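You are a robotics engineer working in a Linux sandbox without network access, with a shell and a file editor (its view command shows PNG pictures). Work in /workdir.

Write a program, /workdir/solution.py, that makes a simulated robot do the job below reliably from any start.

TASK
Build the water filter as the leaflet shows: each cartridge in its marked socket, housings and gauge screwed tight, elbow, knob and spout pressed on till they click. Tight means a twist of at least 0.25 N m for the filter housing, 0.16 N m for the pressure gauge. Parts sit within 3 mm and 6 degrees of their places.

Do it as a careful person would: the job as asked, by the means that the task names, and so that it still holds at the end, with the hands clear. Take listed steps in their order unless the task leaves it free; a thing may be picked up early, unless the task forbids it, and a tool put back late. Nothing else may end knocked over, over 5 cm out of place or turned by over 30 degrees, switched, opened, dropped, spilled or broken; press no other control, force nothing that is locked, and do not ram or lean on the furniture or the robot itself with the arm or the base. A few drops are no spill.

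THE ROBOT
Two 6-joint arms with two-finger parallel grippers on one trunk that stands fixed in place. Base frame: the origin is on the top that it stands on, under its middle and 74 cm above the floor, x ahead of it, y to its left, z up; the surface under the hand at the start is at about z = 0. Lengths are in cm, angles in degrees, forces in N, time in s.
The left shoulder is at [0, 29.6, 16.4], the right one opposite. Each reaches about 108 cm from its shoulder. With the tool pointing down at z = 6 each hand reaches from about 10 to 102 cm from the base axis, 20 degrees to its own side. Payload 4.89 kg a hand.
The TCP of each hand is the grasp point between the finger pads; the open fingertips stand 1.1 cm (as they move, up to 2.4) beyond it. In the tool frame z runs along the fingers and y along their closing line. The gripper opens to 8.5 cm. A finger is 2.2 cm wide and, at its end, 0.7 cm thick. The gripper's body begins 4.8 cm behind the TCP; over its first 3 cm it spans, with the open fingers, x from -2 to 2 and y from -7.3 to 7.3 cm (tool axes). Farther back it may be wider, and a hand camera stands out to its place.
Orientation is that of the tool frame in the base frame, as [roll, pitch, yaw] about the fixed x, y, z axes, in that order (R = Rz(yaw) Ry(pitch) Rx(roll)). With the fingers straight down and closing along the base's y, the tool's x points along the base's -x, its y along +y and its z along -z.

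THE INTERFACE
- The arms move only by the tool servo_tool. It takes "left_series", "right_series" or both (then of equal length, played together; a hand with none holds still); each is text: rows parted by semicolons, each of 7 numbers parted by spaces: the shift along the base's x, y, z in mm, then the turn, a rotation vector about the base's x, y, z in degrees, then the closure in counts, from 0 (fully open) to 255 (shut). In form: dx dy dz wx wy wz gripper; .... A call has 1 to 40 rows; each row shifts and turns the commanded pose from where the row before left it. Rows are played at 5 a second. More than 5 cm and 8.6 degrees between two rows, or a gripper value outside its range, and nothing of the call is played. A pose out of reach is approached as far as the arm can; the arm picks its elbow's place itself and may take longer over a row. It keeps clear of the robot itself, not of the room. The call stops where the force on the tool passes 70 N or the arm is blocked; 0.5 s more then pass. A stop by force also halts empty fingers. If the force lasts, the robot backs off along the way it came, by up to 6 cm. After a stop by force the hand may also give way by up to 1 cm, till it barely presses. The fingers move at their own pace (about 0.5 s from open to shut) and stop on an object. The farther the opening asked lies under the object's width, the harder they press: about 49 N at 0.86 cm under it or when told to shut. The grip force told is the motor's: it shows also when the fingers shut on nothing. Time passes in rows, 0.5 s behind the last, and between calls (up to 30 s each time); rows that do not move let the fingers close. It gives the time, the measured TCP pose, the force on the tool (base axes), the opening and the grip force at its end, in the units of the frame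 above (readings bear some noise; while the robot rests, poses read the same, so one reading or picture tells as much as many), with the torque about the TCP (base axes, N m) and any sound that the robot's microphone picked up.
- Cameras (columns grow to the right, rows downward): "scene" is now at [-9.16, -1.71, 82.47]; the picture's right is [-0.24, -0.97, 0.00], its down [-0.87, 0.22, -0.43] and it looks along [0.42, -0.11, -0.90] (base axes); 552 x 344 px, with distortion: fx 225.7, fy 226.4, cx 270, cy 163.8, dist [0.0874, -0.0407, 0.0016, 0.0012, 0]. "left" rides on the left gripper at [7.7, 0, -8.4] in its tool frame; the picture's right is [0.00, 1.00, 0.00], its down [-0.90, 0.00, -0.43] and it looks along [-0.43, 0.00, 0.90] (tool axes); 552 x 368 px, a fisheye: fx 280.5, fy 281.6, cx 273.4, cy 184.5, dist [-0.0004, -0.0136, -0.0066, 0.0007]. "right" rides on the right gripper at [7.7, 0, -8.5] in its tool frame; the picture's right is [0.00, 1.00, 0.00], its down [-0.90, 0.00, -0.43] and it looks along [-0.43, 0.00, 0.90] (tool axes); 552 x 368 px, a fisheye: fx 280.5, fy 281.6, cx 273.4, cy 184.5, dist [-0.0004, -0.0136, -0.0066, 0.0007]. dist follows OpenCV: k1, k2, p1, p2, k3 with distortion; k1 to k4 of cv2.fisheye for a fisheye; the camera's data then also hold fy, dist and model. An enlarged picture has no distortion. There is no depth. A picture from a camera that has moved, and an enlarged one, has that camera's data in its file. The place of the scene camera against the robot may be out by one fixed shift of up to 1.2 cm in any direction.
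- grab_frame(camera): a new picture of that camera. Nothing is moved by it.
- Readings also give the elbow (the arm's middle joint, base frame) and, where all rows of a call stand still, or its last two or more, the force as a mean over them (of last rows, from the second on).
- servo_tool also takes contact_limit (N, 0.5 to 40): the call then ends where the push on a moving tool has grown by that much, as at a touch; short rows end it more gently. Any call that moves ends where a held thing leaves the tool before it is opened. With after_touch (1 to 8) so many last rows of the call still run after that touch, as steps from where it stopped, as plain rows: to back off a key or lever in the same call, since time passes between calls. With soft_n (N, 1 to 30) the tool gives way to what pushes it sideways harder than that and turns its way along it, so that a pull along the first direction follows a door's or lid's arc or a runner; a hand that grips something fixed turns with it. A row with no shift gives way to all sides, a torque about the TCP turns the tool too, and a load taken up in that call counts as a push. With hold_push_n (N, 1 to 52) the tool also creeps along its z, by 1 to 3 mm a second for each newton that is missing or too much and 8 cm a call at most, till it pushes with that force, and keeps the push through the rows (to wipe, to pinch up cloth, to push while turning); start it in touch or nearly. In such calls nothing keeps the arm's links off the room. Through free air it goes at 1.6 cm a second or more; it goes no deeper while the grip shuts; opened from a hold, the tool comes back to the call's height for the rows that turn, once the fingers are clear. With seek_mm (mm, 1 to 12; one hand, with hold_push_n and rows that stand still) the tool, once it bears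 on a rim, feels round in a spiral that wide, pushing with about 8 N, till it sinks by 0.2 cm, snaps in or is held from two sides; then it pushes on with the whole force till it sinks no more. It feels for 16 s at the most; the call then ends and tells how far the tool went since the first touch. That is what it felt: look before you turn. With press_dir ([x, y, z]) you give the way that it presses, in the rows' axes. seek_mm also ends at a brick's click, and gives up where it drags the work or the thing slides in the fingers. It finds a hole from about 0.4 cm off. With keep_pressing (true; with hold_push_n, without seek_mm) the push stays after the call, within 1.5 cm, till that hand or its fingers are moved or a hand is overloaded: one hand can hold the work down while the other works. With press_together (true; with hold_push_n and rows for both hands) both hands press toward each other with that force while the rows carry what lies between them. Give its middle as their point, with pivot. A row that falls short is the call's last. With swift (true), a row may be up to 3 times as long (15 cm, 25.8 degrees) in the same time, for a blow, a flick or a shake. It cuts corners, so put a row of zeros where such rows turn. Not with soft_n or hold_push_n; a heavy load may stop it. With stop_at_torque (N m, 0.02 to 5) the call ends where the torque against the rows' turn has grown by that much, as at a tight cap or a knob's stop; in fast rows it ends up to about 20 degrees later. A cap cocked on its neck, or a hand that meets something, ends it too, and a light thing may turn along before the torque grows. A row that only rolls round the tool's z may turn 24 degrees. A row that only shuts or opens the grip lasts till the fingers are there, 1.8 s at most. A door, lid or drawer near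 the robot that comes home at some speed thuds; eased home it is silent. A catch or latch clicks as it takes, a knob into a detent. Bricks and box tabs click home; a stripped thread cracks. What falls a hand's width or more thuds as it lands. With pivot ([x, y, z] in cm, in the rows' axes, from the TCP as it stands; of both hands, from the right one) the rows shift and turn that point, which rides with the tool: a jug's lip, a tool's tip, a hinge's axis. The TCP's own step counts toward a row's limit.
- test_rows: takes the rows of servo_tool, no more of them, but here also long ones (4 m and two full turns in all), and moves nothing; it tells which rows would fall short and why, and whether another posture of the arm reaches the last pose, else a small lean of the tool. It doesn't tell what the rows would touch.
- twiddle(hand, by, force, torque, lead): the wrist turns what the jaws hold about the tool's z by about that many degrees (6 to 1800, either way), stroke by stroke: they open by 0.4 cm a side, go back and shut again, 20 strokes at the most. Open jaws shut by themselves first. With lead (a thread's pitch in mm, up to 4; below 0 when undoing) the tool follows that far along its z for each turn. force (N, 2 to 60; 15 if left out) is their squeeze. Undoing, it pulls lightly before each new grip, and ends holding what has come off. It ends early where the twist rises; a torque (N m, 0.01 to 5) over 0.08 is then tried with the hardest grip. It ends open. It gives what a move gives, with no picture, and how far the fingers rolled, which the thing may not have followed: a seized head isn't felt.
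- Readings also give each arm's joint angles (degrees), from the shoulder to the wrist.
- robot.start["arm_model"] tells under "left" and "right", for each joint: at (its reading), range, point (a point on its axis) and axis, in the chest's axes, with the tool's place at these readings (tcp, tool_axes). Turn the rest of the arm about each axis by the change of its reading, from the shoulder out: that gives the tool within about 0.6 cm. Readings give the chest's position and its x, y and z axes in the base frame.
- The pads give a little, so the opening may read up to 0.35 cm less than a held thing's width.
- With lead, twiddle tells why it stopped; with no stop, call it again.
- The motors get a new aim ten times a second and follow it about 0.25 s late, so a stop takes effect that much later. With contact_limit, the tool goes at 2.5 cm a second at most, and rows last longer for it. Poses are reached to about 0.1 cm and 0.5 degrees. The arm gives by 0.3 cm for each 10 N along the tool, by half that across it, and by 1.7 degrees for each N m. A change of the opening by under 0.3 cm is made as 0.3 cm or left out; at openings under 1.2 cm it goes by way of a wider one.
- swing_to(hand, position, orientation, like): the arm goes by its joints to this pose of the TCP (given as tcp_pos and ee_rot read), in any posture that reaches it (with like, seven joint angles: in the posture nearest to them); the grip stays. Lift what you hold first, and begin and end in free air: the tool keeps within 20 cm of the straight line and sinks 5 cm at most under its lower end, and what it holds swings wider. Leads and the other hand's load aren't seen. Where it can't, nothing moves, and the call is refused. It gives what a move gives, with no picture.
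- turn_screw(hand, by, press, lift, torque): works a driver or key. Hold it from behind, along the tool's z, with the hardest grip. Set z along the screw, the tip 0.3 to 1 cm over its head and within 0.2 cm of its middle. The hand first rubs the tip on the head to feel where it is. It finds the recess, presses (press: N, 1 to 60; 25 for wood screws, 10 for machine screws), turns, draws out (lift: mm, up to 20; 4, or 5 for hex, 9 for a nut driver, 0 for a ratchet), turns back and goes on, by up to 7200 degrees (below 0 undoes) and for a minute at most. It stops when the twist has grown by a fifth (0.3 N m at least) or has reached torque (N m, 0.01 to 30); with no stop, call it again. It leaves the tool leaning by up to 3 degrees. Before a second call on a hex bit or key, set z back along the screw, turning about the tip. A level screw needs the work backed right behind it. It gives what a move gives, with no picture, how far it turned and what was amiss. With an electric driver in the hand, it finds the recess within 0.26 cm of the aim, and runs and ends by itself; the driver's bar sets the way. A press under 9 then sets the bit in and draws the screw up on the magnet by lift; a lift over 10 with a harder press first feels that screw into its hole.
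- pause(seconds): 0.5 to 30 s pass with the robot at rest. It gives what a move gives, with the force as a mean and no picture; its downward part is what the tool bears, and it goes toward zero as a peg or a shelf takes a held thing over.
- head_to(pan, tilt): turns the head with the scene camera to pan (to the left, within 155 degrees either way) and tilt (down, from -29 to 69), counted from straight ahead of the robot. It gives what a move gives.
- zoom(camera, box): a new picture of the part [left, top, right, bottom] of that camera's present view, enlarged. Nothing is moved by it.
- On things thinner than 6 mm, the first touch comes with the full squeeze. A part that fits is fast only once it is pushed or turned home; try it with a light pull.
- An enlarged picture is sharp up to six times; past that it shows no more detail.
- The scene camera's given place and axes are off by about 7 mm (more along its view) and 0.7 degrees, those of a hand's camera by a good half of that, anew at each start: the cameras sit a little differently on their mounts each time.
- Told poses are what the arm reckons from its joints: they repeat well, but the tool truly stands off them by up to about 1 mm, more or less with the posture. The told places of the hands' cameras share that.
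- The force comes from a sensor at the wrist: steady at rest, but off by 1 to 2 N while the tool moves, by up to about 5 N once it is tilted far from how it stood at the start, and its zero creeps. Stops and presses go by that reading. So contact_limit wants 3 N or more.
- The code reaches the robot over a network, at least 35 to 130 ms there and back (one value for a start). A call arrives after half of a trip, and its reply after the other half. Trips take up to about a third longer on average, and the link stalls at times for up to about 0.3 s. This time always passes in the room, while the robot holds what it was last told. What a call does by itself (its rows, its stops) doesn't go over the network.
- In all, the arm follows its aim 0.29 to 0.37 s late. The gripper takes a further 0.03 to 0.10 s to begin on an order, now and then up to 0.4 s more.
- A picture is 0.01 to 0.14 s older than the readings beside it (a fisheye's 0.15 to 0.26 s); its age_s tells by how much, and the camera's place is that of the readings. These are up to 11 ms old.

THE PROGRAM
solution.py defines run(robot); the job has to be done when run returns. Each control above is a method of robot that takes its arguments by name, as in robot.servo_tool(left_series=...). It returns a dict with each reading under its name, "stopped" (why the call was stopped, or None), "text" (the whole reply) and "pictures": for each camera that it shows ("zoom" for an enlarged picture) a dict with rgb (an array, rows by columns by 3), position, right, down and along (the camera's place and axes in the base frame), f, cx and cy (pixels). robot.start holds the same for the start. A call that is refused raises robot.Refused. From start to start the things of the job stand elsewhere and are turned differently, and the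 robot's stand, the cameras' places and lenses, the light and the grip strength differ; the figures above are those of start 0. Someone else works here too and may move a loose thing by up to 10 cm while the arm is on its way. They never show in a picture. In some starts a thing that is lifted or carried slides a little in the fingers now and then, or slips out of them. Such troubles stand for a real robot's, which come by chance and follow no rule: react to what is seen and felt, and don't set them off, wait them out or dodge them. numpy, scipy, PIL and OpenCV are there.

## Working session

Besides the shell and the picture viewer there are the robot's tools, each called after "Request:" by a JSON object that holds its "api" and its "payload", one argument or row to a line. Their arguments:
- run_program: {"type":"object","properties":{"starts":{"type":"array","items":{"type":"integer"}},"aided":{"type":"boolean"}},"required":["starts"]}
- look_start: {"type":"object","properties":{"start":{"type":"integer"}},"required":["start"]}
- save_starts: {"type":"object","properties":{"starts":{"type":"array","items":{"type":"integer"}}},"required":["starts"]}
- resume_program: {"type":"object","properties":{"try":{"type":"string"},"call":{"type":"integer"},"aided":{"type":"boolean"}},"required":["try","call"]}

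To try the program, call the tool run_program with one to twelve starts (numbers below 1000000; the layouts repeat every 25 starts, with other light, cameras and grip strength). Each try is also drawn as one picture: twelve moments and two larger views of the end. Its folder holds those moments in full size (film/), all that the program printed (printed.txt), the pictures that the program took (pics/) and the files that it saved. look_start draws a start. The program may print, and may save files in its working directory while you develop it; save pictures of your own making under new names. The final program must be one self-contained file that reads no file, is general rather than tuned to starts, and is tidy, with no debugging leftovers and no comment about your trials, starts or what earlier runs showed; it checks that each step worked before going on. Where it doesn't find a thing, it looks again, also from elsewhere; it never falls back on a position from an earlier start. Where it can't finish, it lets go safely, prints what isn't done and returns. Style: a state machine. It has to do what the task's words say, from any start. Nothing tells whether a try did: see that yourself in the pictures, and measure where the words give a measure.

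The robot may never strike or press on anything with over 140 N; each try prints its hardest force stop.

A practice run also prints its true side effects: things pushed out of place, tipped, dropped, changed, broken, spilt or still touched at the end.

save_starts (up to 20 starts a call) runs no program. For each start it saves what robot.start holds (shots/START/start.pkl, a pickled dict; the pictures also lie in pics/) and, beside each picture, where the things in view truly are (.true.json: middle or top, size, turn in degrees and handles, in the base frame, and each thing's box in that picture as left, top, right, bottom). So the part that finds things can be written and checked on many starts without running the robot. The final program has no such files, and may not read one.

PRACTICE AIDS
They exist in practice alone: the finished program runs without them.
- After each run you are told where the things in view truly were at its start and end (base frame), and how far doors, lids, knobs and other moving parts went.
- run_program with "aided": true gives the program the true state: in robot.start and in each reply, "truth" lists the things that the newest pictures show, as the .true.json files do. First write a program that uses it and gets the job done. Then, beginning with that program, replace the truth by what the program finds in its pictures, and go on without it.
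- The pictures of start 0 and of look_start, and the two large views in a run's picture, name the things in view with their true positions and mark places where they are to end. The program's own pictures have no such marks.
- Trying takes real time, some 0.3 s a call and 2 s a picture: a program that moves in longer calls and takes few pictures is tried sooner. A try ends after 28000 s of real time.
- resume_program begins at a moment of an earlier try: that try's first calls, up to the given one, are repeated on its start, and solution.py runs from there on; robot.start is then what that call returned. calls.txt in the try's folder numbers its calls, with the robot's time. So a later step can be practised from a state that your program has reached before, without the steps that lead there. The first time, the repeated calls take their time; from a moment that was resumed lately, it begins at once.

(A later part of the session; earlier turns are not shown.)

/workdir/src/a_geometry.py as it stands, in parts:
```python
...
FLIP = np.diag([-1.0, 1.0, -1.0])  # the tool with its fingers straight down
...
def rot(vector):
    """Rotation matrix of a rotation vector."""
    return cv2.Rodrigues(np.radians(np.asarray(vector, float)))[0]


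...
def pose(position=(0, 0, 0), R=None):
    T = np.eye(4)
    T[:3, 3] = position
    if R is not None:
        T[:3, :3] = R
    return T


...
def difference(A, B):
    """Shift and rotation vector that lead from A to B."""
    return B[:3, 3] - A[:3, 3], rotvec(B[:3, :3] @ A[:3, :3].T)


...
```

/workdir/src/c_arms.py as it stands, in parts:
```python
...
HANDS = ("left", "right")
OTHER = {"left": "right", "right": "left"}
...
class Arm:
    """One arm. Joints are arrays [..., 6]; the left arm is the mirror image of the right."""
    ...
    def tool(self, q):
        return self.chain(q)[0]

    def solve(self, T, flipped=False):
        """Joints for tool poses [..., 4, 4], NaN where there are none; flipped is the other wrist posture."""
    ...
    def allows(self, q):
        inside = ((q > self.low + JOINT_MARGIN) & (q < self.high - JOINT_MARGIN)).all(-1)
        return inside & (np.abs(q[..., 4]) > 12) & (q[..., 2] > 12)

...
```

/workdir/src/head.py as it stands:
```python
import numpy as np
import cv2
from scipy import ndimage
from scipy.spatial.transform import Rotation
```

```bash
cd /workdir; cat dev/lib0.py dev/mont.py dev/shapes0.py; cat /tmp/tab.txt | head -80
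```

```text
import numpy as np, cv2, pickle
from scipy.spatial.transform import Rotation as Rot
def rpy(a): return Rot.from_euler('xyz',a,degrees=True).as_matrix()
def torpy(R): return Rot.from_matrix(R).as_euler('xyz',degrees=True)
def rv(v): return Rot.from_rotvec(np.asarray(v,float),degrees=True).as_matrix()
def torv(R): return Rot.from_matrix(R).as_rotvec(degrees=True)
def unit(v): v=np.asarray(v,float); return v/np.linalg.norm(v)
DOWN=np.array([[-1.,0,0],[0,1,0],[0,0,-1]])
def down(yaw): return rv([0,0,yaw])@DOWN
CAMP=np.array([7.7,0,-8.45]); CAMR=np.array([[0,1,0],[-.902,0,-.431],[-.431,0,.902]]).T
class B:
    def __init__(s,robot):
        s.r=robot; s.last=dict(robot.start); s.g={'left':0,'right':0}; s.n=0
    def up(s,r):
        s.last.update(r); return r
    def pose(s,h): return np.array(s.last[h+'_tcp_pos'],float), rpy(s.last[h+'_ee_rot'])
    def rows(s,h,p,R,step=4.,ang=8.,g=None):
        p0,R0=s.pose(h)
        if R is None: R=R0
        d=np.asarray(p,float)-p0; w=torv(R@R0.T)
        n=max(1,int(np.ceil(max(np.linalg.norm(d)/step,np.linalg.norm(w)/ang))))
        return [list(d*10/n)+list(w/n)+[s.g[h]]]*n
    def play(s,h,rows,**k):
        for i in range(0,len(rows),40):
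            t=';'.join(' '.join('%.3f'%x for x in r[:6])+' %d'%r[6] for r in rows[i:i+40])
            r=s.up(s.r.servo_tool(**{h+'_series':t},**k))
            extra=[l for l in r['text'].split('\n') if not l.startswith(('time','left_','right_','chest','head','left joints','right joints'))]
            if extra: print('  >>',extra)
            if r['stopped']: print('STOP',r['stopped']); break
        return r
    def go(s,h,p,R=None,step=4.,ang=8.,**k):
        return s.play(h,s.rows(h,p,R,step,ang),**k)
    def grip(s,h,c):
        s.g[h]=c
        return s.play(h,[[0]*6+[c]])
    def campose(s,c,target,upv):
        z=unit(np.asarray(target,float)-c); x=unit(np.cross(z,upv)); y=np.cross(z,x)
        Rc=np.array([x,y,z]).T; R=Rc@CAMR.T
        U,_,V=np.linalg.svd(R); R=U@V
        return np.asarray(c)-R@CAMP,R
    def shot(s,h,box=None):
        if box is None: r=s.r.grab_frame(camera=h); return r['pictures'][h]
        r=s.r.zoom(camera=h,box=box); return r['pictures']['zoom']
    def short(s,h):
        l=s.last
        print(l['time'],l[h+'_tcp_pos'],l[h+'_ee_rot'],'F',l[h+'_force'],'T',l[h+'_ft_torque'],'gap',l[h+'_finger_gap'],l[h+'_grasp_force'],'q',l[h+'_joint angles'])
def project(pic,P):
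    P=np.atleast_2d(np.asarray(P,float))-pic['position']
    X=np.c_[P@pic['right'],P@pic['down'],P@pic['along']]
    x,y=X[:,0]/X[:,2],X[:,1]/X[:,2]; fy=pic.get('fy',pic['f'])
    if pic.get('model')=='fisheye':
        r=np.hypot(X[:,0],X[:,1])+1e-12; t=np.arctan2(r,X[:,2]); k=pic['dist']
        td=t*(1+k[0]*t**2+k[1]*t**4+k[2]*t**6+k[3]*t**8); x,y=X[:,0]/r*td,X[:,1]/r*td
    elif pic.get('model')=='radial':
        k1,k2,p1,p2,k3=pic['dist']; r2=x*x+y*y; c=1+k1*r2+k2*r2*r2+k3*r2**3
        x,y=x*c+2*p1*x*y+p2*(r2+2*x*x),y*c+p1*(r2+2*y*y)+2*p2*x*y
    return np.c_[pic['f']*x+pic['cx'],fy*y+pic['cy']]
def campic(b,h):
    p,R=b.pose(h); s=b.r.start['pictures'][h]; Rc=R@CAMR
    d=dict(s); d.update(position=p+R@CAMP,right=Rc[:,0],down=Rc[:,1],along=Rc[:,2]); return d
def zoomat(b,h,P,size):
    c=campic(b,h); u=project(c,P)[0]; w=280*size/np.linalg.norm(np.asarray(P)-c['position'])/2
    box=[int(max(0,u[0]-w)),int(max(0,u[1]-w)),int(min(552,u[0]+w)),int(min(368,u[1]+w))]
    return b.shot(h,box)
def things(b,name): return [t for t in b.r.start['truth'] if name in t['name']]

def view(b,h,P,dist,elev,az,sizes):
    P=np.array(P,float)
    d=np.array([np.cos(np.radians(elev))*np.cos(np.radians(az)),np.cos(np.radians(elev))*np.sin(np.radians(az)),-np.sin(np.radians(elev))])
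    c=P-d*dist
    upv=np.array([-np.cos(np.radians(az)),-np.sin(np.radians(az)),-0.001])
    p,R=b.campose(c,P,upv)
    b.go(h,p,R); b.short(h)
    for s in sizes:
        z=b.shot(h) if s is None else zoomat(b,h,P,s)
import cv2,numpy as np,sys,glob
# mont.py run cols height ids...
run=sys.argv[1]; cols=int(sys.argv[2]); H=int(sys.argv[3])
d=glob.glob(f'/workdir/runs/{int(run):03d}_*')[0]
ids=[]
for a in sys.argv[4:]:
    if '-' in a:
        x,y=a.split('-'); ids+=list(range(int(x),int(y)+1))
    else: ids.append(int(a))
ims=[]
for i in ids:
    for f in sorted(glob.glob(f'{d}/pics/{i:03d}_*.png')):
        im=cv2.imread(f); s=H/im.shape[0]
        im=cv2.resize(im,(int(im.shape[1]*s),H),interpolation=cv2.INTER_AREA if s<1 else cv2.INTER_CUBIC)
        cv2.putText(im,str(i),(3,15),0,.5,(0,255,255),1); ims.append(im)
rows=[np.hstack(ims[i:i+cols]) for i in range(0,len(ims),cols)]
W=max(r.shape[1] for r in rows)
cv2.imwrite('/tmp/m.png',np.vstack([np.pad(r,((0,0),(0,W-r.shape[1]),(0,0))) for r in rows]))
def base_shape(d):
    s=Shape(); h=d['h']; s.box([0,0,h/2],[d['L'],d['W'],h/2],'white')
    s.mark([d['bx'],d['my'],h],d['mh'],'black'); s.mark([d['gx'],d['my'],h],d['mh'],'green')
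    for x in (-8.4,0,8.4): s.lathe([x,2.8,0],EZ,[(2.34,h),(2.34,4.38),(2.26,4.5),(2.05,4.5),(2.05,3),(.5,3),(.5,4.1),(.4,4.2),(0,4.2)],'grey')
    s.lathe([-10.8,-4.4,0],EZ,[(1.1,h),(1.1,4.5),(.82,4.5),(.66,4.3),(.66,3,'hole'),(0,3)],'grey')
    s.lathe([-4.2,-4.4,0],EZ,[(.5,3.5),(.5,4.55),(.4,4.65),(0,4.65)],'brass')
    s.lathe([4.2,-4.4,0],EZ,[(1.3,h),(1.3,3.7),(1.1,3.9),(.4,3.9,'brass'),(.4,5),(0,5)],'chrome')
    s.lathe([10.8,-4.4,0],EZ,[(1.2,h),(1.2,3.7),(1,3.9),(.5,3.9),(.5,5.3),(0,5.3)],'chrome')
    return s
BD=dict(h=2.9,L=13.45,W=6.95,bx=-2.9,gx=5.5,my=-1.0,mh=.52)
== 0 [55.96, 3.19, 30.74] [32.37, -75.96, 24.9] [-14.0, 64.2] [-0.01, -0.0, 16.41]
   carbon cartridge [47.5, 1.4, 5.0] [3.6, 3.6, 10.0] 156.0 0 [0.0, 10.0] 
   filter base [41.3, -20.4, 2.7] [27.0, 14.0, 5.3] 81.0 0 [0.0, 5.3] 
   filter housing [36.5, -46.1, 2.9] [5.9, 5.9, 10.7] 141.0 90 [-0.1, 5.9] 
   filter housing [37.4, -58.4, 5.4] [5.9, 5.9, 10.7] -84.0 0 [0.0, 10.7] 
   filter housing [41.2, -69.4, 2.9] [5.9, 5.9, 10.7] -111.0 90 [-0.1, 5.9] 
   inlet elbow [24.9, -30.1, 0.9] [3.6, 2.0, 3.0] -172.0 90 [-0.3, 2.1] 
   mesh strainer [30.1, -8.5, 1.3] [1.2, 1.2, 2.6] -175.0 0 [0.0, 2.6] 
   mineral cartridge [13.1, 11.3, 5.0] [3.6, 3.6, 10.0] -91.0 0 [0.0, 10.0] 
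   pressure gauge [45.5, -39.4, 1.5] [3.8, 3.8, 3.0] 65.0 0 [0.0, 3.0] 
   rubber gasket [28.4, 9.6, 1.8] [5.9, 5.9, 0.5] -91.0 0 [1.5, 2.0] 
   rubber gasket [28.5, 18.1, 1.8] [5.9, 5.9, 0.5] -91.0 0 [1.5, 2.0] 
   rubber gasket [28.7, 26.6, 1.8] [5.9, 5.9, 0.5] -91.0 0 [1.5, 2.0] 
   sediment cartridge [26.2, -17.9, 5.0] [3.6, 3.6, 10.0] -105.0 0 [0.0, 10.0] 
   swan-neck spout [50.4, -48.7, 0.7] [5.9, 1.8, 9.9] -18.0 94 [-0.6, 2.0] 
   tap knob [50.9, -57.6, 1.4] [2.8, 2.8, 2.8] 79.0 0 [0.0, 2.8] 
   water filter leaflet [67.7, -19.6, 13.3] [42.0, 19.3, 26.5] -89.0 0 [0.0, 26.5] 
== 1 [65.33, 28.24, 27.21] [38.26, 6.8, 29.9] [6.6, 64.6] [0.01, 0.01, 16.4]
   carbon cartridge [40.6, 46.0, 5.0] [3.6, 3.6, 10.0] 14.0 0 [0.0, 10.0] 
   filter base [35.6, 16.1, 2.7] [27.0, 14.0, 5.3] -10.0 0 [0.0, 5.3] 
   filter housing [8.8, -16.2, 2.9] [5.9, 5.9, 10.7] 84.0 90 [-0.1, 5.9] 
   filter housing [20.0, -29.5, 2.8] [5.9, 5.9, 10.7] -98.0 90 [-0.9, 6.6] 
   filter housing [52.5, -17.4, 2.9] [5.9, 5.9, 10.7] 53.0 90 [-0.1, 5.9] 
   inlet elbow [50.1, 0.4, 0.9] [3.6, 2.0, 3.0] -151.0 90 [-0.3, 2.1] 
   mesh strainer [36.5, -7.2, 1.3] [1.2, 1.2, 2.6] 128.0 0 [0.0, 2.6] 
   mineral cartridge [15.1, 24.3, 5.0] [3.6, 3.6, 10.0] 125.0 0 [0.0, 10.0] 
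   pressure gauge [11.6, 8.4, 1.5] [3.8, 3.8, 3.0] -2.0 0 [0.0, 3.0] 
   rubber gasket [20.3, 38.5, 1.8] [5.9, 5.9, 0.5] -93.0 0 [1.5, 2.0] 
   rubber gasket [20.8, 46.9, 1.8] [5.9, 5.9, 0.5] -93.0 0 [1.5, 2.0] 
   rubber gasket [21.3, 55.4, 1.8] [5.9, 5.9, 0.5] -93.0 0 [1.5, 2.0] 
   sediment cartridge [38.2, 30.9, 5.0] [3.6, 3.6, 10.0] 165.0 0 [0.0, 10.0] 
   swan-neck spout [40.6, -37.1, 0.7] [5.9, 1.8, 9.9] 31.0 94 [-0.6, 2.0] 
   tap knob [35.3, -18.1, 1.4] [2.8, 2.8, 2.8] -128.0 0 [0.0, 2.8] 
   water filter leaflet [66.2, 19.3, 13.3] [42.0, 19.3, 26.5] -98.0 0 [0.0, 26.5] 
== 2 [61.77, 48.46, 27.17] [42.98, -59.64, 37.13] [0.1, 68.1] [-0.01, -0.0, 16.39]
   carbon cartridge [-0.5, 31.9, 5.0] [3.6, 3.6, 10.0] -18.0 0 [0.0, 10.0] 
   filter base [26.1, 1.3, 2.7] [27.0, 14.0, 5.3] 5.0 0 [0.0, 5.3] 
   filter housing [32.3, -23.1, 2.9] [5.9, 5.9, 10.7] 164.0 90 [-0.1, 5.9] 
   filter housing [38.5, -49.8, 2.9] [5.9, 5.9, 10.7] 8.0 90 [-0.1, 5.9] 
   filter housing [47.0, -31.0, 2.9] [5.9, 5.9, 10.7] -88.0 90 [-0.1, 5.9] 
   inlet elbow [45.1, -1.8, 0.9] [3.6, 2.0, 3.0] -140.0 90 [-0.3, 2.1] 
   mesh strainer [27.3, -44.0, 1.3] [1.2, 1.2, 2.6] 137.0 0 [0.0, 2.6] 
   mineral cartridge [46.4, 32.6, 5.0] [3.6, 3.6, 10.0] -152.0 0 [0.0, 10.0] 
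   pressure gauge [14.1, -27.7, 1.5] [3.8, 3.8, 3.0] -118.0 0 [0.0, 3.0] 
   rubber gasket [23.8, 31.3, 1.8] [5.9, 5.9, 0.5] -65.0 0 [1.5, 2.0] 
   rubber gasket [27.4, 23.6, 1.8] [5.9, 5.9, 0.5] -65.0 0 [1.5, 2.0] 
   rubber gasket [31.0, 15.8, 1.8] [5.9, 5.9, 0.5] -65.0 0 [1.5, 2.0] 
   sediment cartridge [17.6, 47.0, 5.0] [3.6, 3.6, 10.0] 127.0 0 [0.0, 10.0] 
   swan-neck spout [2.1, -27.9, 0.7] [5.9, 1.8, 9.9] 12.0 94 [-0.6, 2.0] 
   tap knob [9.6, -11.7, 1.4] [2.8, 2.8, 2.8] -63.0 0 [0.0, 2.8] 
== 3 [51.47, 22.35, 33.44] [52.85, -18.68, 32.24] [5.3, 66.1] [0.0, 0.01, 16.4]
   carbon cartridge [24.2, 12.1, 5.0] [3.6, 3.6, 10.0] 86.0 0 [0.0, 10.0] 
   filter base [22.7, -1.9, 2.7] [27.0, 14.0, 5.3] 168.0 0 [0.0, 5.3] 
   filter housing [31.0, -36.3, 2.9] [5.9, 5.9, 10.7] -80.0 90 [-0.1, 5.9] 
   filter housing [44.3, -6.6, 2.9] [5.9, 5.9, 10.7] -87.0 90 [-0.1, 5.9] 
   filter housing [45.6, -27.3, 2.9] [5.9, 5.9, 10.7] -10.0 90 [-0.5, 6.4] 
   inlet elbow [19.4, -30.6, 1.9] [3.6, 2.0, 3.0] 140.0 90 [0.7, 3.1] 
   mesh strainer [25.5, -15.4, 1.3] [1.2, 1.2, 2.6] -84.0 0 [0.0, 2.6] 
   mineral cartridge [39.9, 17.3, 5.0] [3.6, 3.6, 10.0] 32.0 0 [0.0, 10.0] 
   pressure gauge [11.7, -16.7, 1.5] [3.8, 3.8, 3.0] -97.0 0 [0.0, 3.0] 
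   rubber gasket [19.8, 21.2, 1.8] [5.9, 5.9, 0.5] -97.0 0 [1.5, 2.0] 
   rubber gasket [20.9, 29.6, 1.8] [5.9, 5.9, 0.5] -97.0 0 [1.5, 2.0] 
   rubber gasket [22.0, 38.0, 1.8] [5.9, 5.9, 0.5] -97.0 0 [1.5, 2.0] 
   sediment cartridge [34.2, 39.2, 5.0] [3.6, 3.6, 10.0] 122.0 0 [0.0, 10.0] 
   swan-neck spout [39.7, -19.4, 0.7] [5.9, 1.8, 9.9] -130.0 94 [-0.6, 2.0] 
   tap knob [30.3, -21.4, 1.4] [2.8, 2.8, 2.8] 63.0 0 [0.0, 2.8] 
   water filter leaflet [63.1, -5.5, 13.3] [42.0, 19.3, 26.5] -80.0 0 [0.0, 26.5] 
== 4 [54.89, 11.8, 28.64] [59.01, -38.85, 26.74] [-0.9, 65.2] [0.0, -0.0, 16.4]
   carbon cartridge [33.5, 11.9, 5.0] [3.6, 3.6, 10.0] 47.0 0 [0.0, 10.0] 
   filter base [35.8, -6.8, 2.7] [27.0, 14.0, 5.3] -90.0 0 [0.0, 5.3] 
   filter housing [37.4, -31.4, 2.9] [5.9, 5.9, 10.7] -179.0 90 [-0.1, 5.9] 
   filter housing [45.3, -40.5, 2.9] [5.9, 5.9, 10.7] -177.0 90 [-0.1, 5.9] 
   filter housing [50.8, -7.3, 2.9] [5.9, 5.9, 10.7] 84.0 90 [-0.1, 5.9] 
   inlet elbow [26.9, -44.9, 1.9] [3.6, 2.0, 3.0] -97.0 90 [0.7, 3.1] 
   mesh strainer [17.2, -26.1, 1.3] [1.2, 1.2, 2.6] -111.0 0 [0.0, 2.6] 
   mineral cartridge [23.1, -1.1, 5.0] [3.6, 3.6, 10.0] 93.0 0 [0.0, 10.0] 
   pressure gauge [19.8, -16.3, 1.5] [3.8, 3.8, 3.0] 132.0 0 [0.0, 3.0] 
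   rubber gasket [18.2, 11.0, 1.8] [5.9, 5.9, 0.5] -93.0 0 [1.5, 2.0] 
   rubber gasket [18.6, 19.5, 1.8] [5.9, 5.9, 0.5] -93.0 0 [1.5, 2.0] 
   rubber gasket [19.1, 28.0, 1.8] [5.9, 5.9, 0.5] -93.0 0 [1.5, 2.0] 
```

```bash
cd /workdir; cat dev/meas.py dev/mparts2.py dev/mbase2.py; python3 - <<'E'
import pickle,json
s=pickle.load(open('shots/4/start.pkl','rb'))
for k,v in s.items():
    if k=='pictures':
        for c,p in v.items(): print(c,{a:(b if a!='rgb' else b.shape) for a,b in p.items()})
    elif k!='text': print(k,v)
E
ls shots/4 shots/4/pics; head -c 1500 shots/4/pics/*scene.true.json
```

```text
# measuring tool: per-circle / per-line fits with hand-eye bundle
import pickle,sys
for f in ('head','a_geometry','b_shapes'): exec(open(f'/workdir/src/{f}.py').read())
from scipy.optimize import least_squares
def camT(p): 
    R=np.column_stack([p['right'],p['down'],p['along']]); U,_,V=np.linalg.svd(R); return pose(p['position'],U@V)
def proj(p,T,P):
    X=apply(inv(T),P); return X[:,:2]/X[:,2:]*p['f']+[p['cx'],p['cy']]
def edges(p,T,P,Tn,R):
    im=p.get('im')
    if im is None: im=p['im']=cv2.GaussianBlur(p['rgb'].astype(np.float32),(0,0),.8)
    u=proj(p,T,P); t=unit(proj(p,T,P+.01*Tn)-u); n=t[:,::-1]*[1,-1]
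    s=np.arange(-R-1,R+1.01,.5)
    v=0
    for k in (-1.5,0,1.5):
        g=(u[:,None]+n[:,None]*s[None,:,None]+t[:,None]*k).astype(np.float32)
        v=v+cv2.remap(im,g[...,0],g[...,1],cv2.INTER_LINEAR,borderMode=cv2.BORDER_REPLICATE)/3
    d=np.linalg.norm(v[:,2:]-v[:,:-2],axis=2); s=s[1:-1]
    pk=(d[:,1:-1]>=d[:,:-2])&(d[:,1:-1]>d[:,2:])
    sc=np.where(pk,d[:,1:-1],0)*np.exp(-.5*(s[1:-1]/(R*.8))**2); k=sc.argmax(1)+1; i=np.arange(len(u))
    a,b,c=d[i,k-1],d[i,k],d[i,k+1]; off=s[k]+.5*np.clip(.5*(a-c)/(a-2*b+c-1e-9),-1,1)
    ok=(sc.max(1)>4)&(u>5).all(1)&(u[:,0]<p['rgb'].shape[1]-5)&(u[:,1]<p['rgb'].shape[0]-5)
    return u+n*off[:,None],n,ok
def visible(shape,To,T,P,Tn,f):
    eye=apply(inv(To),T[:3,3]); r=P-eye; d=np.linalg.norm(r,axis=1); r=unit(r); n=unit(np.cross(r,Tn))
    A=shape.cast(eye,unit(r+n*1.2/f)); B=shape.cast(eye,unit(r-n*1.2/f))
    near=(np.abs(A[0]-d)<.35)|(np.abs(B[0]-d)<.35)
    front=np.minimum(A[0],B[0])>d-.35
    diff=(A[1]!=B[1])|(np.abs((A[2]*B[2]).sum(1))<.8)|(np.abs(np.nan_to_num(A[0]-B[0],nan=0,posinf=9,neginf=9))>.4)
    return near&front&diff
def bundle(pics,make,dims,free,To,delta,freepose=(0,1,5),freecam=True,radii=(12,8,5,3,2,2),spacing=.25,hands=None,verbose=True):
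    dims=dict(dims)
    for R in radii:
        sh=make(dims); obs=[]
        for p in pics:
            T=camT(p)@delta; eye=apply(inv(To),T[:3,3]); P,Tn=sh.outline(eye,spacing)
            with np.errstate(all='ignore'): vis=visible(sh,To,T,P,Tn,p['f'])
            q,n,ok=edges(p,T,apply(To,P),Tn@To[:3,:3].T,R); ok&=vis
            # derivative of the points by the dims
            D=[]
            for k in free:
                for e in (1e-4,-1e-4):
                    d2=dict(dims); d2[k]+=e; P2,_=make(d2).outline(eye,spacing)
                    if len(P2)==len(P): D.append(((P2-P)/e)[ok]); break
                else: D.append(0*P[ok])
            obs.append((p,P[ok],np.array(D).reshape(len(free),ok.sum(),3),q[ok],n[ok]))
        def un(x):
            s=np.zeros(6); s[list(freepose)]=x[6:6+len(freepose)]
            return delta@twist(x[:6]*freecam),pose(To[:3,3]+s[:3],rot(s[3:])@To[:3,:3]),x[6+len(freepose):]
        def res(x):
            dl,T2,dd=un(x)
            return np.concatenate([((proj(p,camT(p)@dl,apply(T2,P+np.tensordot(dd,D,1)))-q)*n).sum(1) for p,P,D,q,n in obs]+[x*.3])
        r=least_squares(res,np.zeros(6+len(freepose)+len(free)),loss='cauchy',f_scale=max(.6,R/4),max_nfev=12)
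        delta,To,dd=un(r.x)
        for k,v in zip(free,dd): dims[k]+=v
        if verbose: print(R,'n',len(r.fun),'med',np.median(np.abs(r.fun)).round(2),'delta',delta[:3,3].round(2),rotvec(delta[:3,:3]).round(2),'pose',To[:3,3].round(2),rotvec(To[:3,:3]).round(2))
    return dims,To,delta
def draw(pics,sh,To,delta,cols=3,S=1.3,spacing=.12):
    ims=[]
    for p in pics:
        T=camT(p)@delta; eye=apply(inv(To),T[:3,3]); P,Tn=sh.outline(eye,spacing)
        with np.errstate(all='ignore'): vis=visible(sh,To,T,P,Tn,p['f'])
        im=cv2.resize((255*(p['rgb'][...,::-1]/255.)**.7).astype(np.uint8),(int(552*S),int(552*S)),interpolation=cv2.INTER_CUBIC)
        sx=552*S/p['rgb'].shape[1]; sy=552*S/p['rgb'].shape[0]
        for u in (proj(p,T,apply(To,P[vis]))+.5)*[sx,sy]-.5: cv2.circle(im,(int(round(u[0])),int(round(u[1]))),0,(0,0,255),1)
        ims.append(im)
    while len(ims)%cols: ims.append(ims[0]*0)
    cv2.imwrite('/tmp/m.png',np.vstack([np.hstack(ims[i:i+cols]) for i in range(0,len(ims),cols)]))
exec(open('/workdir/dev/meas.py').read())
out,truth=pickle.load(open('runs/009_start9/cal.pkl','rb')); D=pickle.load(open('/tmp/D.pkl','rb'))
def elbow(d):
    s=Shape().lathe([0,0,0],EZ,[(0,1.2),(d['b'],1.2),(d['b'],.15),(d['b2'],0),(d['r'],0),(d['r'],d['z1'],'blue'),(d['r']+.04,d['z1']),(d['r']+.04,d['z2']),(d['r'],d['z2'],'white'),(d['r'],d['z3']),(d['rt'],d['h']),(0,d['h'])],'white')
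    return s.lathe([0,0,d['za']],EX,[(d['ra'],.5),(d['ra'],d['la']),(d['rc'],d['la'],'blue'),(d['rc'],d['lc']),(0,d['lc'])],'white')
def gauge(d): return Shape().lathe([0,0,0],EZ,[(0,0),(d['n'],0),(d['n'],d['z1']),(d['r'],d['z1'],'chrome'),(d['r'],d['z2']),(d['rd'],d['h'],'white'),(0,d['h'])],'brass')
def knob(d): return Shape().lathe([0,0,0],EZ,[(0,0),(d['n'],0),(d['n'],d['z1']),(d['r'],d['z1']),(d['r'],d['z2']),(d['rd'],d['h']),(0,d['h'])],'blue')
def strainer(d): return Shape().lathe([0,0,0],EZ,[(0,0),(d['r'],0),(d['r'],d['z1']),(d['n'],d['z1'],'grey'),(d['n'],d['z2'],'white'),(d['r'],d['z2']),(d['r'],d['h']-.1),(d['rd'],d['h']),(0,d['h'])],'white')
def spout(d):
    s=Shape().lathe([0,0,0],EZ,[(0,0),(d['r'],0),(d['r'],d['z1']),(d['t'],d['z2'])],'chrome')
    pts=[(0,0,d['z2'])]+[(d['R']-d['R']*np.cos(a),0,d['zc']+d['R']*np.sin(a)) for a in np.radians(np.arange(0,181,30))]+[(2*d['R'],0,d['zn'])]
    s.tube(pts,d['t'],'chrome')
    return s.lathe([2*d['R'],0,0],EZ,[(0,d['ze']),(d['rn'],d['ze']),(d['rn'],d['zn']),(d['t'],d['zn'])],'chrome')
def housing(d): return Shape().lathe([0,0,0],EZ,[(d['ri'],d['z1']),(d['ri'],0),(d['r'],0),(d['r'],d['z1']),(d['rb'],d['z1'],'clear'),(d['rb'],d['z2'],'blue'),(d['rc'],d['z2']),(d['rc'],d['z3']),(d['rt'],d['h']),(0,d['h'])],'blue')
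def rubber(d): return Shape().lathe([0,0,0],EZ,[(d['ri'],0),(d['r'],0),(d['r'],d['h']),(d['ri'],d['h']),(d['ri'],0)],'red')
def mineral(d): return Shape().lathe([0,0,0],EZ,[(0,0),(d['r'],0),(d['r'],d['z1']),(d['rb'],d['z1'],'green'),(d['rb'],d['z2'],'white'),(d['r'],d['z2']),(d['r'],d['h']-.1),(d['r']-.1,d['h']),(d['b2'],d['h']),(d['b'],d['h']-.15),(d['b'],8,'hole'),(0,8)],'white')
S=dict(elbow=(elbow,dict(b=.62,b2=.78,r=.96,z1=.3,z2=.42,z3=2.7,rt=.65,h=3.,za=2.,ra=.7,la=2.35,rc=.55,lc=2.6),['h']),
 gauge=(gauge,dict(n=.9,z1=1.,r=1.9,z2=2.85,rd=1.75,h=3.),[]),
 knob=(knob,dict(n=1.1,z1=1.3,r=1.33,z2=2.5,rd=1.05,h=2.8),[]),
 strainer=(strainer,dict(r=.6,n=.56,z1=.25,z2=2.3,rd=.5,h=2.6),[]),
 spout=(spout,dict(r=.9,z1=3.,z2=3.3,t=.45,R=2.2,zc=7.2,zn=6.2,ze=5.6,rn=.55),[]),
 housing=(housing,dict(ri=2.5,z1=1.4,r=2.95,rb=2.7,z2=8.4,rc=2.9,z3=10.,rt=2.3,h=10.7),['h']),
 rubber=(rubber,dict(ri=2.45,r=2.95,h=.5),[]),
 mineral=(mineral,dict(r=1.8,rb=1.72,z1=.5,z2=9.5,h=10.,b=.56,b2=.72),[]))
rows=[]
for n in sys.argv[1:]:
    mk,d,fix=S[n]; O=[o for o in out if o['tag']==n]; pics=[o['pic'] for o in O]; delta=D[O[0]['h']]
    if n=='knob': pics=pics[1:]
    t=sorted([t for t in truth if n in t['name']],key=lambda t:-t['centre'][0])[0]
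    c={'elbow':[.8,0,1.5],'spout':[2.05,0,4.95]}.get(n,[0,0,t['size'][2]/2]); best=None
    lying=t['tilt']>45
    Rs=[rot([0,0,t['yaw']+k])@rot([sg*t['tilt'],0,0]) for k in (0,90,180,270) for sg in (1,-1)] if lying else [np.eye(3)]
    for R in Rs:
        To=pose(np.array(t['centre'])-R@c,R); sh=mk(d); sc=0
        for p in pics:
            T=camT(p)@delta; eye=apply(inv(To),T[:3,3]); P,Tn=sh.outline(eye,.2)
            with np.errstate(all='ignore'): vis=visible(sh,To,T,P,Tn,p['f'])
            q,nn,ok=edges(p,T,apply(To,P),Tn@To[:3,:3].T,6); sc+=(ok&vis).sum()/vis.sum()
        if best is None or sc>best[0]: best=(sc,To,R)
    To=best[1]; print(n,t['yaw'],'z axis',To[:3,2].round(2),'x axis',To[:3,0].round(2),'yaw of x',yaw_of(To[:3,0]))
    fp=(0,1,2,3,4,5) if lying else (0,1)
    if n=='rubber': fp=(0,1,2)
    d,To,_=bundle(pics,mk,d,[],To,delta,freepose=fp,freecam=False,radii=(14,9,6),spacing=.1,verbose=False)
    d,To,_=bundle(pics,mk,d,[k for k in d if k not in fix],To,delta,freepose=fp,freecam=False,radii=(9,6,4,3),spacing=.1,verbose=False)
    print({k:round(float(v),2) for k,v in d.items()},'centre',apply(To,c).round(2),t['centre'],'xz',To[2,0].round(3),To[2,2].round(3))
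    draw(pics,mk(d),To,delta,cols=4,S=.75); rows.append(cv2.imread('/tmp/m.png'))
cv2.imwrite('/tmp/m.png',np.vstack(rows))
exec(open('/workdir/dev/meas.py').read())
out,base=pickle.load(open('runs/008_start4/cal.pkl','rb'))
pics=[o['pic'] for o in out if o['tag']=='base' and 'model' not in o['pic']]
d,To,delta=pickle.load(open('/tmp/b.pkl','rb'))
def mk(d):
    s=Shape(); h=d['h']; s.box([0,d['oy'],h/2],[d['L'],d['W'],h/2],'white')
    s.mark([d['bx'],d['my'],h],d['mh'],'black'); s.mark([d['gx'],d['my'],h],d['mh'],'green')
    for x in (-d['cx'],0,d['cx']): s.lathe([x,d['cy'],h],EZ,[(d['cb'],0),(d['cb'],d['ch']-.12),(d['cr'],d['ch']),(d['ci'],d['ch']),(d['ci'],d['fl']),(d['pr'],d['fl']),(d['pr'],d['ph']-.1),(d['pt'],d['ph']),(0,d['ph'])],'grey')
    s.lathe([d['ix'],d['py'],h],EZ,[(d['ir'],0),(d['ir'],d['ih']),(d['ii'],d['ih']),(d['ib'],d['ih']-.2),(d['ib'],0,'hole'),(0,0)],'grey')
    s.lathe([d['ax'],d['py'],h],EZ,[(d['ar'],.5),(d['ar'],d['ah']-.1),(d['at'],d['ah']),(0,d['ah'])],'brass')
    s.lathe([d['tx'],d['py'],h],EZ,[(d['tR'],0),(d['tR'],d['tH']-.2),(d['tT'],d['tH']),(d['tr'],d['tH'],'brass'),(d['tr'],d['th']-.1),(d['tt'],d['th']),(0,d['th'])],'chrome')
    s.lathe([d['ox'],d['py'],h],EZ,[(d['oR'],0),(d['oR'],d['oH']-.2),(d['oT'],d['oH']),(d['or'],d['oH']),(d['or'],d['oh']-.1),(d['ot'],d['oh']),(0,d['oh'])],'chrome')
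    return s
d.update(oy=.1,L=13.5,W=7,bx=-2.9,my=-.72,mh=.53,cb=2.35,fl=.1,pr=.45,pt=.36,ph=1.3,ix=-11,py=-4.1,ir=1.05,ih=1.7,ii=.75,ib=.62,ax=-4.2,ar=.45,at=.4,ah=1.7,tx=4.2,tR=1.25,tT=1.05,tH=.6,tr=.36,tt=.3,th=2.1,ox=11,oR=1.2,oT=1.0,oH=.6,ot=.4,oh=2.5)
d['or']=.5
free=[k for k in d if k not in('cy',)]
d,To,delta=bundle(pics,mk,d,['py','ix','ax','tx','ox','my','oy','ih','ah','th','oh'],To,delta,radii=(8,6,4),spacing=.15)
d,To,delta=bundle(pics,mk,d,free,To,delta,radii=(4,3,2,2),spacing=.15)
print({k:round(float(v),2) for k,v in d.items()}); pickle.dump((d,To,delta),open('/tmp/b2.pkl','wb'))
ims=[]
for x in (-8.4,-11,-4.2,4.2,11):
    row=[]
    for p in ([pics[i] for i in (1,3,5,7,10)] if x<0 else [pics[i] for i in (2,4,5,8,11)]):
        T=camT(p)@delta; c=proj(p,T,apply(To,[[x,2.9 if x==-8.4 else -4.1,4]]))[0]; S=(1.6 if x==-8.4 else 2.6)*760/p['f']; N=300
        im=cv2.warpAffine((255*(p['rgb'][...,::-1]/255.)**.7).astype(np.uint8),np.array([[S,0,N/2-S*c[0]],[0,S,N/2-S*c[1]]]),(N,N),flags=cv2.INTER_CUBIC)
        sh=mk(d); eye=apply(inv(To),T[:3,3]); P,Tn=sh.outline(eye,.12)
        with np.errstate(all='ignore'): vis=visible(sh,To,T,P,Tn,p['f'])
        for u in (proj(p,T,apply(To,P[vis]))-c)*S+N/2: cv2.circle(im,(int(round(u[0])),int(round(u[1]))),0,(0,0,255),1)
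        row.append(im)
    ims.append(np.hstack(row))
cv2.imwrite('/tmp/m.png',np.vstack(ims))
stopped None
time 0.0
left_tcp_pos [54.89, 11.8, 28.64]
left_ee_rot [-179.8, 0.0, -179.9]
left_force [0.0, 0.0, 0.0]
left_ft_torque [0.0, 0.0, 0.0]
left_finger_gap 8.51
left_grasp_force 0.1
left_joint angles [18.2, 9.5, 0.0, 88.5, 98.1, 89.9, 18.3]
left_elbow [12.5, 39.09, 58.31]
right_tcp_pos [59.01, -38.85, 26.74]
right_ee_rot [-179.9, 0.0, -179.9]
right_force [0.0, 0.0, 0.0]
right_ft_torque [0.0, 0.0, 0.0]
right_finger_gap 8.51
right_grasp_force 0.0
right_joint angles [-11.2, 4.0, 0.0, 97.6, 101.6, 90.1, -11.2]
right_elbow [9.01, -41.89, 58.78]
chest position [0.0, -0.0, 16.4]
chest axes [[1.0, 0.0004, 0.0], [-0.0004, 1.0, 0.0], [0.0, 0.0, 1.0]]
head pan, tilt [-0.9, 65.2]
scene {'position': array([-9.11, -0.12, 82.35]), 'right': array([-0.016 , -0.9999,  0.    ]), 'down': array([-0.9078,  0.0145, -0.4192]), 'along': array([ 0.4191, -0.0067, -0.9079]), 'f': 224.3, 'cx': 270.0, 'cy': 163.8, 'fy': 225.0, 'dist': array([ 0.0874, -0.0407,  0.0016,  0.0012,  0.    ]), 'model': 'radial', 'age_s': 0.045, 'rgb': (344, 552, 3)}
right {'position': array([ 51.3 , -38.83,  35.23]), 'right': array([-0.0011,  1.    , -0.0031]), 'down': array([0.9028, 0.0022, 0.43  ]), 'along': array([ 0.43  , -0.0023, -0.9028]), 'f': 280.5, 'cx': 273.4, 'cy': 184.5, 'fy': 281.6, 'dist': array([-0.0004, -0.0136, -0.0066,  0.0007]), 'model': 'fisheye', 'age_s': 0.261, 'rgb': (368, 552, 3)}
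left {'position': array([47.28, 11.79, 37.06]), 'right': array([-0.0019,  1.    , -0.0035]), 'down': array([0.9026, 0.0032, 0.4305]), 'along': array([ 0.4305, -0.0024, -0.9026]), 'f': 280.5, 'cx': 273.4, 'cy': 184.5, 'fy': 281.6, 'dist': array([-0.0004, -0.0136, -0.0066,  0.0007]), 'model': 'fisheye', 'age_s': 0.202, 'rgb': (368, 552, 3)}
arm_model {'left': {'at': [18.19, 9.55, 0.0, 88.5, 98.13, 89.85, 18.31], 'range': [[-170.0, 170.0], [-95.0, 112.0], [0.0, 0.0], [2.0, 164.0], [-66.0, 273.0], [-170.0, 170.0], [-175.0, 175.0]], 'point': [[6.0, 42.0, 0.0], [1.69, 28.89, 0.0], [1.69, 28.89, 0.0], [12.48, 39.13, 41.91], [49.35, 27.02, 36.42], [45.39, 14.95, 36.42], [54.89, 11.8, 26.44]], 'axis': [[0.0, 0.0, -1.0], [0.3122, 0.95, 0.0], [0.0, 0.0, 0.0], [0.3122, 0.95, 0.0], [-0.3122, -0.95, 0.0], [0.95, -0.3122, 0.0013], [-0.0004, 0.0029, 1.0]], 'slides': [False, False, False, False, False, False, False], 'tcp': [54.9, 11.76, 12.23], 'tool_axes': [[-1.0, -0.0022, -0.0004], [-0.0022, 1.0, -0.0029], [0.0004, -0.0029, -1.0]]}, 'right': {'at': [-11.19, 3.95, 0.0, 97.59, 101.57, 90.13, -11.25], 'range': [[-170.0, 170.0], [-95.0, 112.0], [0.0, 0.0], [2.0, 164.0], [-66.0, 273.0], [-170.0, 170.0], [-175.0, 175.0]], 'point': [[6.0, -42.0, 0.0], [8.68, -28.46, 0.0], [8.68, -28.46, 0.0], [9.01, -41.88, 42.4], [46.69, -49.33, 34.56], [49.15, -36.88, 34.56], [58.96, -38.84, 24.56]], 'axis': [[0.0, 0.0, 1.0], [0.194, 0.981, 0.0], [0.0, 0.0, 0.0], [0.194, 0.981, 0.0], [-0.194, -0.981, 0.0], [-0.981, 0.194, -0.0004], [0.0, -0.0023, -1.0]], 'slides': [False, False, False, False, False, False, False], 'tcp': [58.96, -38.87, 10.36], 'tool_axes': [[-1.0, -0.001, 0.0], [-0.001, 1.0, -0.0023], [0.0, -0.0023, -1.0]]}}
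shots/4:
pics
start.pkl

shots/4/pics:
000_left.json
000_left.png
000_left.true.json
000_right.json
000_right.png
000_right.true.json
000_scene.json
000_scene.png
000_scene.true.json
{"time_s": 0.0, "things": [{"name": "filter base", "centre": [35.8, -6.8, 2.7], "size": [27.0, 14.0, 5.3], "yaw": -90.0, "tilt": 0, "foot_top_z": [0.0, 5.3], "box": [251, 131, 320, 165]}, {"name": "rubber gasket", "centre": [19.1, 28.0, 1.8], "size": [5.9, 5.9, 0.5], "yaw": -93.0, "tilt": 0, "foot_top_z": [1.5, 2.0], "box": [185, 180, 201, 195]}, {"name": "sediment cartridge", "centre": [51.8, 7.9, 5.0], "size": [3.6, 3.6, 10.0], "yaw": -26.0, "tilt": 0, "foot_top_z": [0.0, 10.0], "box": [243, 100, 254, 122]}, {"name": "rubber gasket", "centre": [18.6, 19.5, 1.8], "size": [5.9, 5.9, 0.5], "yaw": -93.0, "tilt": 0, "foot_top_z": [1.5, 2.0], "box": [208, 181, 224, 196]}, {"name": "carbon cartridge", "centre": [33.5, 11.9, 5.0], "size": [3.6, 3.6, 10.0], "yaw": 47.0, "tilt": 0, "foot_top_z": [0.0, 10.0], "box": [231, 139, 243, 159]}, {"name": "rubber gasket", "centre": [18.2, 11.0, 1.8], "size": [5.9, 5.9, 0.5], "yaw": -93.0, "tilt": 0, "foot_top_z": [1.5, 2.0], "box": [231, 181, 247, 197]}, {"name": "mineral cartridge", "centre": [23.1, -1.1, 5.0], "size": [3.6, 3.6, 10.0], "yaw": 93.0, "tilt": 0, "foot_top_z": [0.0, 10.0], "box": [266, 163, 276, 182]}, {"name": "mesh strainer", "centre": [17.2, -26.1, 1.3], "size": [1.2, 1.2, 2.6], "yaw": -111.0, "tilt": 0, "foot_top_z": [0.0, 2.6]}, {"name": "filter housing", "centre": [50.8, -7.3, 2.9], "size": [5.9, 5.9, 10.7], "yaw": 84.0, "tilt": 90, "foot_top_z": [-0.1, 5.9], "box": [272, 108, 298, 123]}, {"name": "filter housing", "centr
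```

View /workdir/start0/pics/000_scene.png

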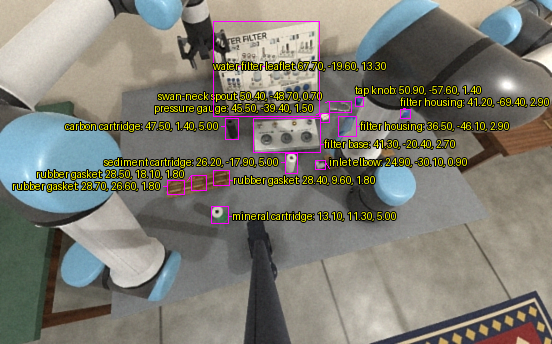

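```bash
cd /workdir; cat > dev/e5.py <<'E'
import pickle,re
def rowtext(P,T0,g=0):
    out=[]
    for T in P:
        s,w=difference(T0,T); T0=T
        out.append(' '.join('%.3f'%x for x in (*s*10,*w))+' %d'%g)
    return ';'.join(out)
def told(r,h): return pose(r[h+'_tcp_pos'],Rotation.from_euler('xyz',r[h+'_ee_rot'],degrees=True).as_matrix())
def joints(r,h): return np.delete(np.array(r[h+'_joint angles'],float),2)
def run(robot):
    rng=np.random.default_rng(0); r=robot.start; A={h:Arm(h,r) for h in HANDS}; data=[]
    def goq(h,q):
        nonlocal r
        q0=joints(r,h); P=list(A[h].tool(np.linspace(q0,q,40)[1:]))
        r=robot.servo_tool(**{h+'_series':rowtext(P,told(r,h))}); print(h,r['stopped'],joints(r,h),q)
    def probe(h,n,sampler):
        k=0
        while k<n:
            q0=joints(r,h); q1=sampler()
            if q1 is None or np.isnan(q1).any(): continue
            Q=np.linspace(q0,q1,41)[1:]
            if not A[h].allows(Q).all(): continue
            k+=1
            t=robot.test_rows(**{h+'_series':rowtext(list(A[h].tool(Q)),told(r,h))})['text']
            if k<3: print(t[:400])
            data.append(dict(h=h,Q=Q,other=joints(r,OTHER[h]),text=t))
    def near(c,s,tilt):
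        def f():
            T=pose(np.array(c)+rng.uniform(-1,1,3)*s,rot(rng.normal(size=3)*[tilt,tilt,0])@rot([0,0,rng.uniform(-180,180)])@FLIP)
            return A['right'].solve(T)
        return f
    park=np.array([-80,-10,110,100,90,0.])
    goq('left',park); goq('right',np.array([0,-10,115,105,90,0.]))
    probe('right',90,near([3,-10,8],[12,22,8],12))
    probe('right',70,near([12,-40,8],[16,22,8],12))
    probe('right',60,near([25,-25,20],[20,25,10],50))
    goq('left',A['left'].solve(pose([38,0,20],rot([-45,0,0])@rot([0,0,90])@FLIP)))
    goq('right',A['right'].solve(pose([38,-22,35],rot([45,0,0])@FLIP)))
    def hv():
        T=pose(np.array([38,0,20])+rng.uniform(-1,1,3)*2,rot([45,0,0])@rot(rng.normal(size=3)*[8,8,0])@rot([0,0,rng.uniform(-150,150)])@FLIP)
        return A['right'].solve(T)
    probe('right',70,hv)
    probe('right',70,near([35,15,35],[20,15,15],30))
    robot.grab_frame(camera='scene')
    pickle.dump(data,open('reach.pkl','wb'))
E
cat src/head.py src/a_geometry.py src/c_arms.py dev/e5.py > solution.py
```

```text
(no output)
```

Request:
{"api": "run_program", "payload": {
  "starts": [4],
  "aided": true
}}

```text
start 4: the program ran to its end; ended at 73 s after 365 calls; force stops 0; side effects: none; picture: runs/011_start4/film.png
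truly, at the start (base frame, cm): filter base middle [35.8, -6.8, 2.7], turned -90.0 degrees; rubber gasket middle [19.1, 28.0, 1.8], turned -93.0 degrees; sediment cartridge middle [51.8, 7.9, 5.0], turned -26.0 degrees; rubber gasket middle [18.6, 19.5, 1.8], turned -93.0 degrees; carbon cartridge middle [33.5, 11.9, 5.0], turned 47.0 degrees; rubber gasket middle [18.2, 11.0, 1.8], turned -93.0 degrees; mineral cartridge middle [23.1, -1.1, 5.0], turned 93.0 degrees; mesh strainer middle [17.2, -26.1, 1.3], turned -111.0 degrees; filter housing middle [50.8, -7.3, 2.9], turned 84.0 degrees; filter housing middle [37.4, -31.4, 2.9], turned -179.0 degrees; filter housing middle [45.3, -40.5, 2.9], turned -177.0 degrees; inlet elbow middle [26.9, -44.9, 1.9], turned -97.0 degrees; pressure gauge middle [19.8, -16.3, 1.5], turned 132.0 degrees; tap knob middle [30.8, -24.1, 1.4], turned 5.0 degrees; swan-neck spout middle [8.8, -21.9, 0.7], turned -65.0 degrees; water filter leaflet middle [67.8, -5.6, 13.3], turned -88.0 degrees
truly, at the end (base frame, cm): filter base middle [35.8, -6.8, 2.7], turned -90.0 degrees; rubber gasket middle [19.1, 28.0, 1.8], turned -93.0 degrees; sediment cartridge middle [51.8, 7.9, 5.0], turned -26.0 degrees; rubber gasket middle [18.6, 19.5, 1.8], turned -93.0 degrees; carbon cartridge middle [33.5, 11.9, 5.0], turned 47.0 degrees; rubber gasket middle [18.2, 11.0, 1.8], turned -93.0 degrees; mineral cartridge middle [23.1, -1.1, 5.0], turned 93.0 degrees; mesh strainer middle [17.2, -26.1, 1.3], turned -111.0 degrees; filter housing middle [50.8, -7.3, 2.9], turned 84.0 degrees; filter housing middle [37.4, -31.4, 2.9], turned -179.0 degrees; filter housing middle [45.3, -40.5, 2.9], turned -177.0 degrees; inlet elbow middle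 [26.9, -44.9, 1.9], turned -97.0 degrees; pressure gauge middle [19.8, -16.3, 1.5], turned 132.0 degrees; tap knob middle [30.8, -24.1, 1.4], turned 5.0 degrees; swan-neck spout middle [8.8, -21.9, 0.7], turned -65.0 degrees; water filter leaflet middle [67.8, -5.6, 13.3], turned -88.0 degrees
left None [-8.01e+01 -1.00e+01  1.10e+02  9.99e+01  8.98e+01 -1.00e-01] [-80. -10. 110. 100.  90.   0.]
right None [ 1.000e-01 -1.010e+01  1.150e+02  1.049e+02  9.020e+01  0.000e+00] [  0. -10. 115. 105.  90.   0.]
every row is in reach
every row is in reach
every row is in reach
every row is in reach
every row is in reach
every row is in reach
left None [ 18.8  -2.2 131.3 146.9  48.4 115.8] [ 18.56751045  -2.18125841 131.41103835 146.89239053  47.90968006
 115.40972183]
right None [-19.5 -27.3 115.7  70.1  48.4 -26.4] [-19.50723876 -27.28949305 115.66758088  69.91258544  48.20108415
 -26.61088661]
every row is in reach
every row is in reach
every row is in reach
every row is in reach
```

```bash
cd /workdir; cat > dev/reach.py <<'E'
import pickle,re,collections
for f in ('head','a_geometry','c_arms'): exec(open(f'/workdir/src/{f}.py').read())
s=pickle.load(open('shots/4/start.pkl','rb')); A={h:Arm(h,s) for h in HANDS}
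D=pickle.load(open('runs/011_start4/reach.pkl','rb'))
C=collections.Counter(re.sub(r'[\d.]+','N',d['text'])[:200] for d in D)
for k,v in C.most_common(12): print(v,k)
for d in [d for d in D if 'short' in d['text']][:3]: print(d['text'])
E
python3 dev/reach.py
```

```text
239 every row is in reach
8 right hand would fall short: row N, N, N, N, N, N (row N: the arm would meet the robot's body; short by N cm and N degrees; no clear posture reaches the last pose from here; it does with the tool turn
7 right hand would fall short: row N, N, N, N, N, N, N (row N: the arm would meet the robot's body; short by N cm and N degrees; no clear posture reaches the last pose from here; it does with the tool t
6 right hand would fall short: row N, N, N, N, N (row N: the arm would meet the robot's body; short by N cm and N degrees; no clear posture reaches the last pose from here; it does with the tool turned 
5 right hand would fall short: row N, N, N (row N: the arm would meet the robot's body; short by N cm and N degrees; no clear posture reaches the last pose from here; it does with the tool turned by [N,
4 right hand would fall short: row N, N, N (row N: the arm would meet the robot's body; short by N cm and N degrees; no clear posture reaches the last pose from here)
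4 right hand would fall short: row N, N, N, N, N, N, N, N, N (row N: the arm would meet the robot's body; short by N cm and N degrees; no clear posture reaches the last pose from here; it does with the 
4 right hand would fall short: row N, N, N, N (row N: the arm would meet the robot's body; short by N cm and N degrees; no clear posture reaches the last pose from here; it does with the tool turned by 
4 right hand would fall short: row N, N (row N: the arm would meet the robot's body; short by N cm and N degrees; no clear posture reaches the last pose from here; it does with the tool turned by [N, -N
3 right hand would fall short: row N, N (row N: the arm would meet the robot's body; short by N cm and N degrees; no clear posture reaches the last pose from here; it does with the tool turned by [-N, -
3 right hand would fall short: row N, N (row N: the arm would meet the robot's body; short by N cm and N degrees; no clear posture reaches the last pose from here; it does with the tool turned by [-N, N
3 right hand would fall short: row N, N, N, N, N, N, N, N (row N: the arm would meet the robot's body; short by N cm and N degrees; no clear posture reaches the last pose from here; it does with the too
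right hand would fall short: row 34, 35, 36, 37, 38, 39, 40 (row 34: the arm would meet the robot's body; short by 1.4 cm and 4.0 degrees; no clear posture reaches the last pose from here; it does with the tool turned by [9.0, -12.0, -2.0] degrees about the base axes)
right hand would fall short: row 38, 39, 40 (row 38: the arm would meet the robot's body; short by 1.0 cm and 3.0 degrees; no clear posture reaches the last pose from here)
right hand would fall short: row 34, 35, 36, 37, 38, 39, 40 (row 34: the arm would meet the robot's body; short by 1.0 cm and 4.0 degrees; no clear posture reaches the last pose from here; it does with the tool turned by [-12.0, -9.0, 0.0] degrees about the base axes)
```

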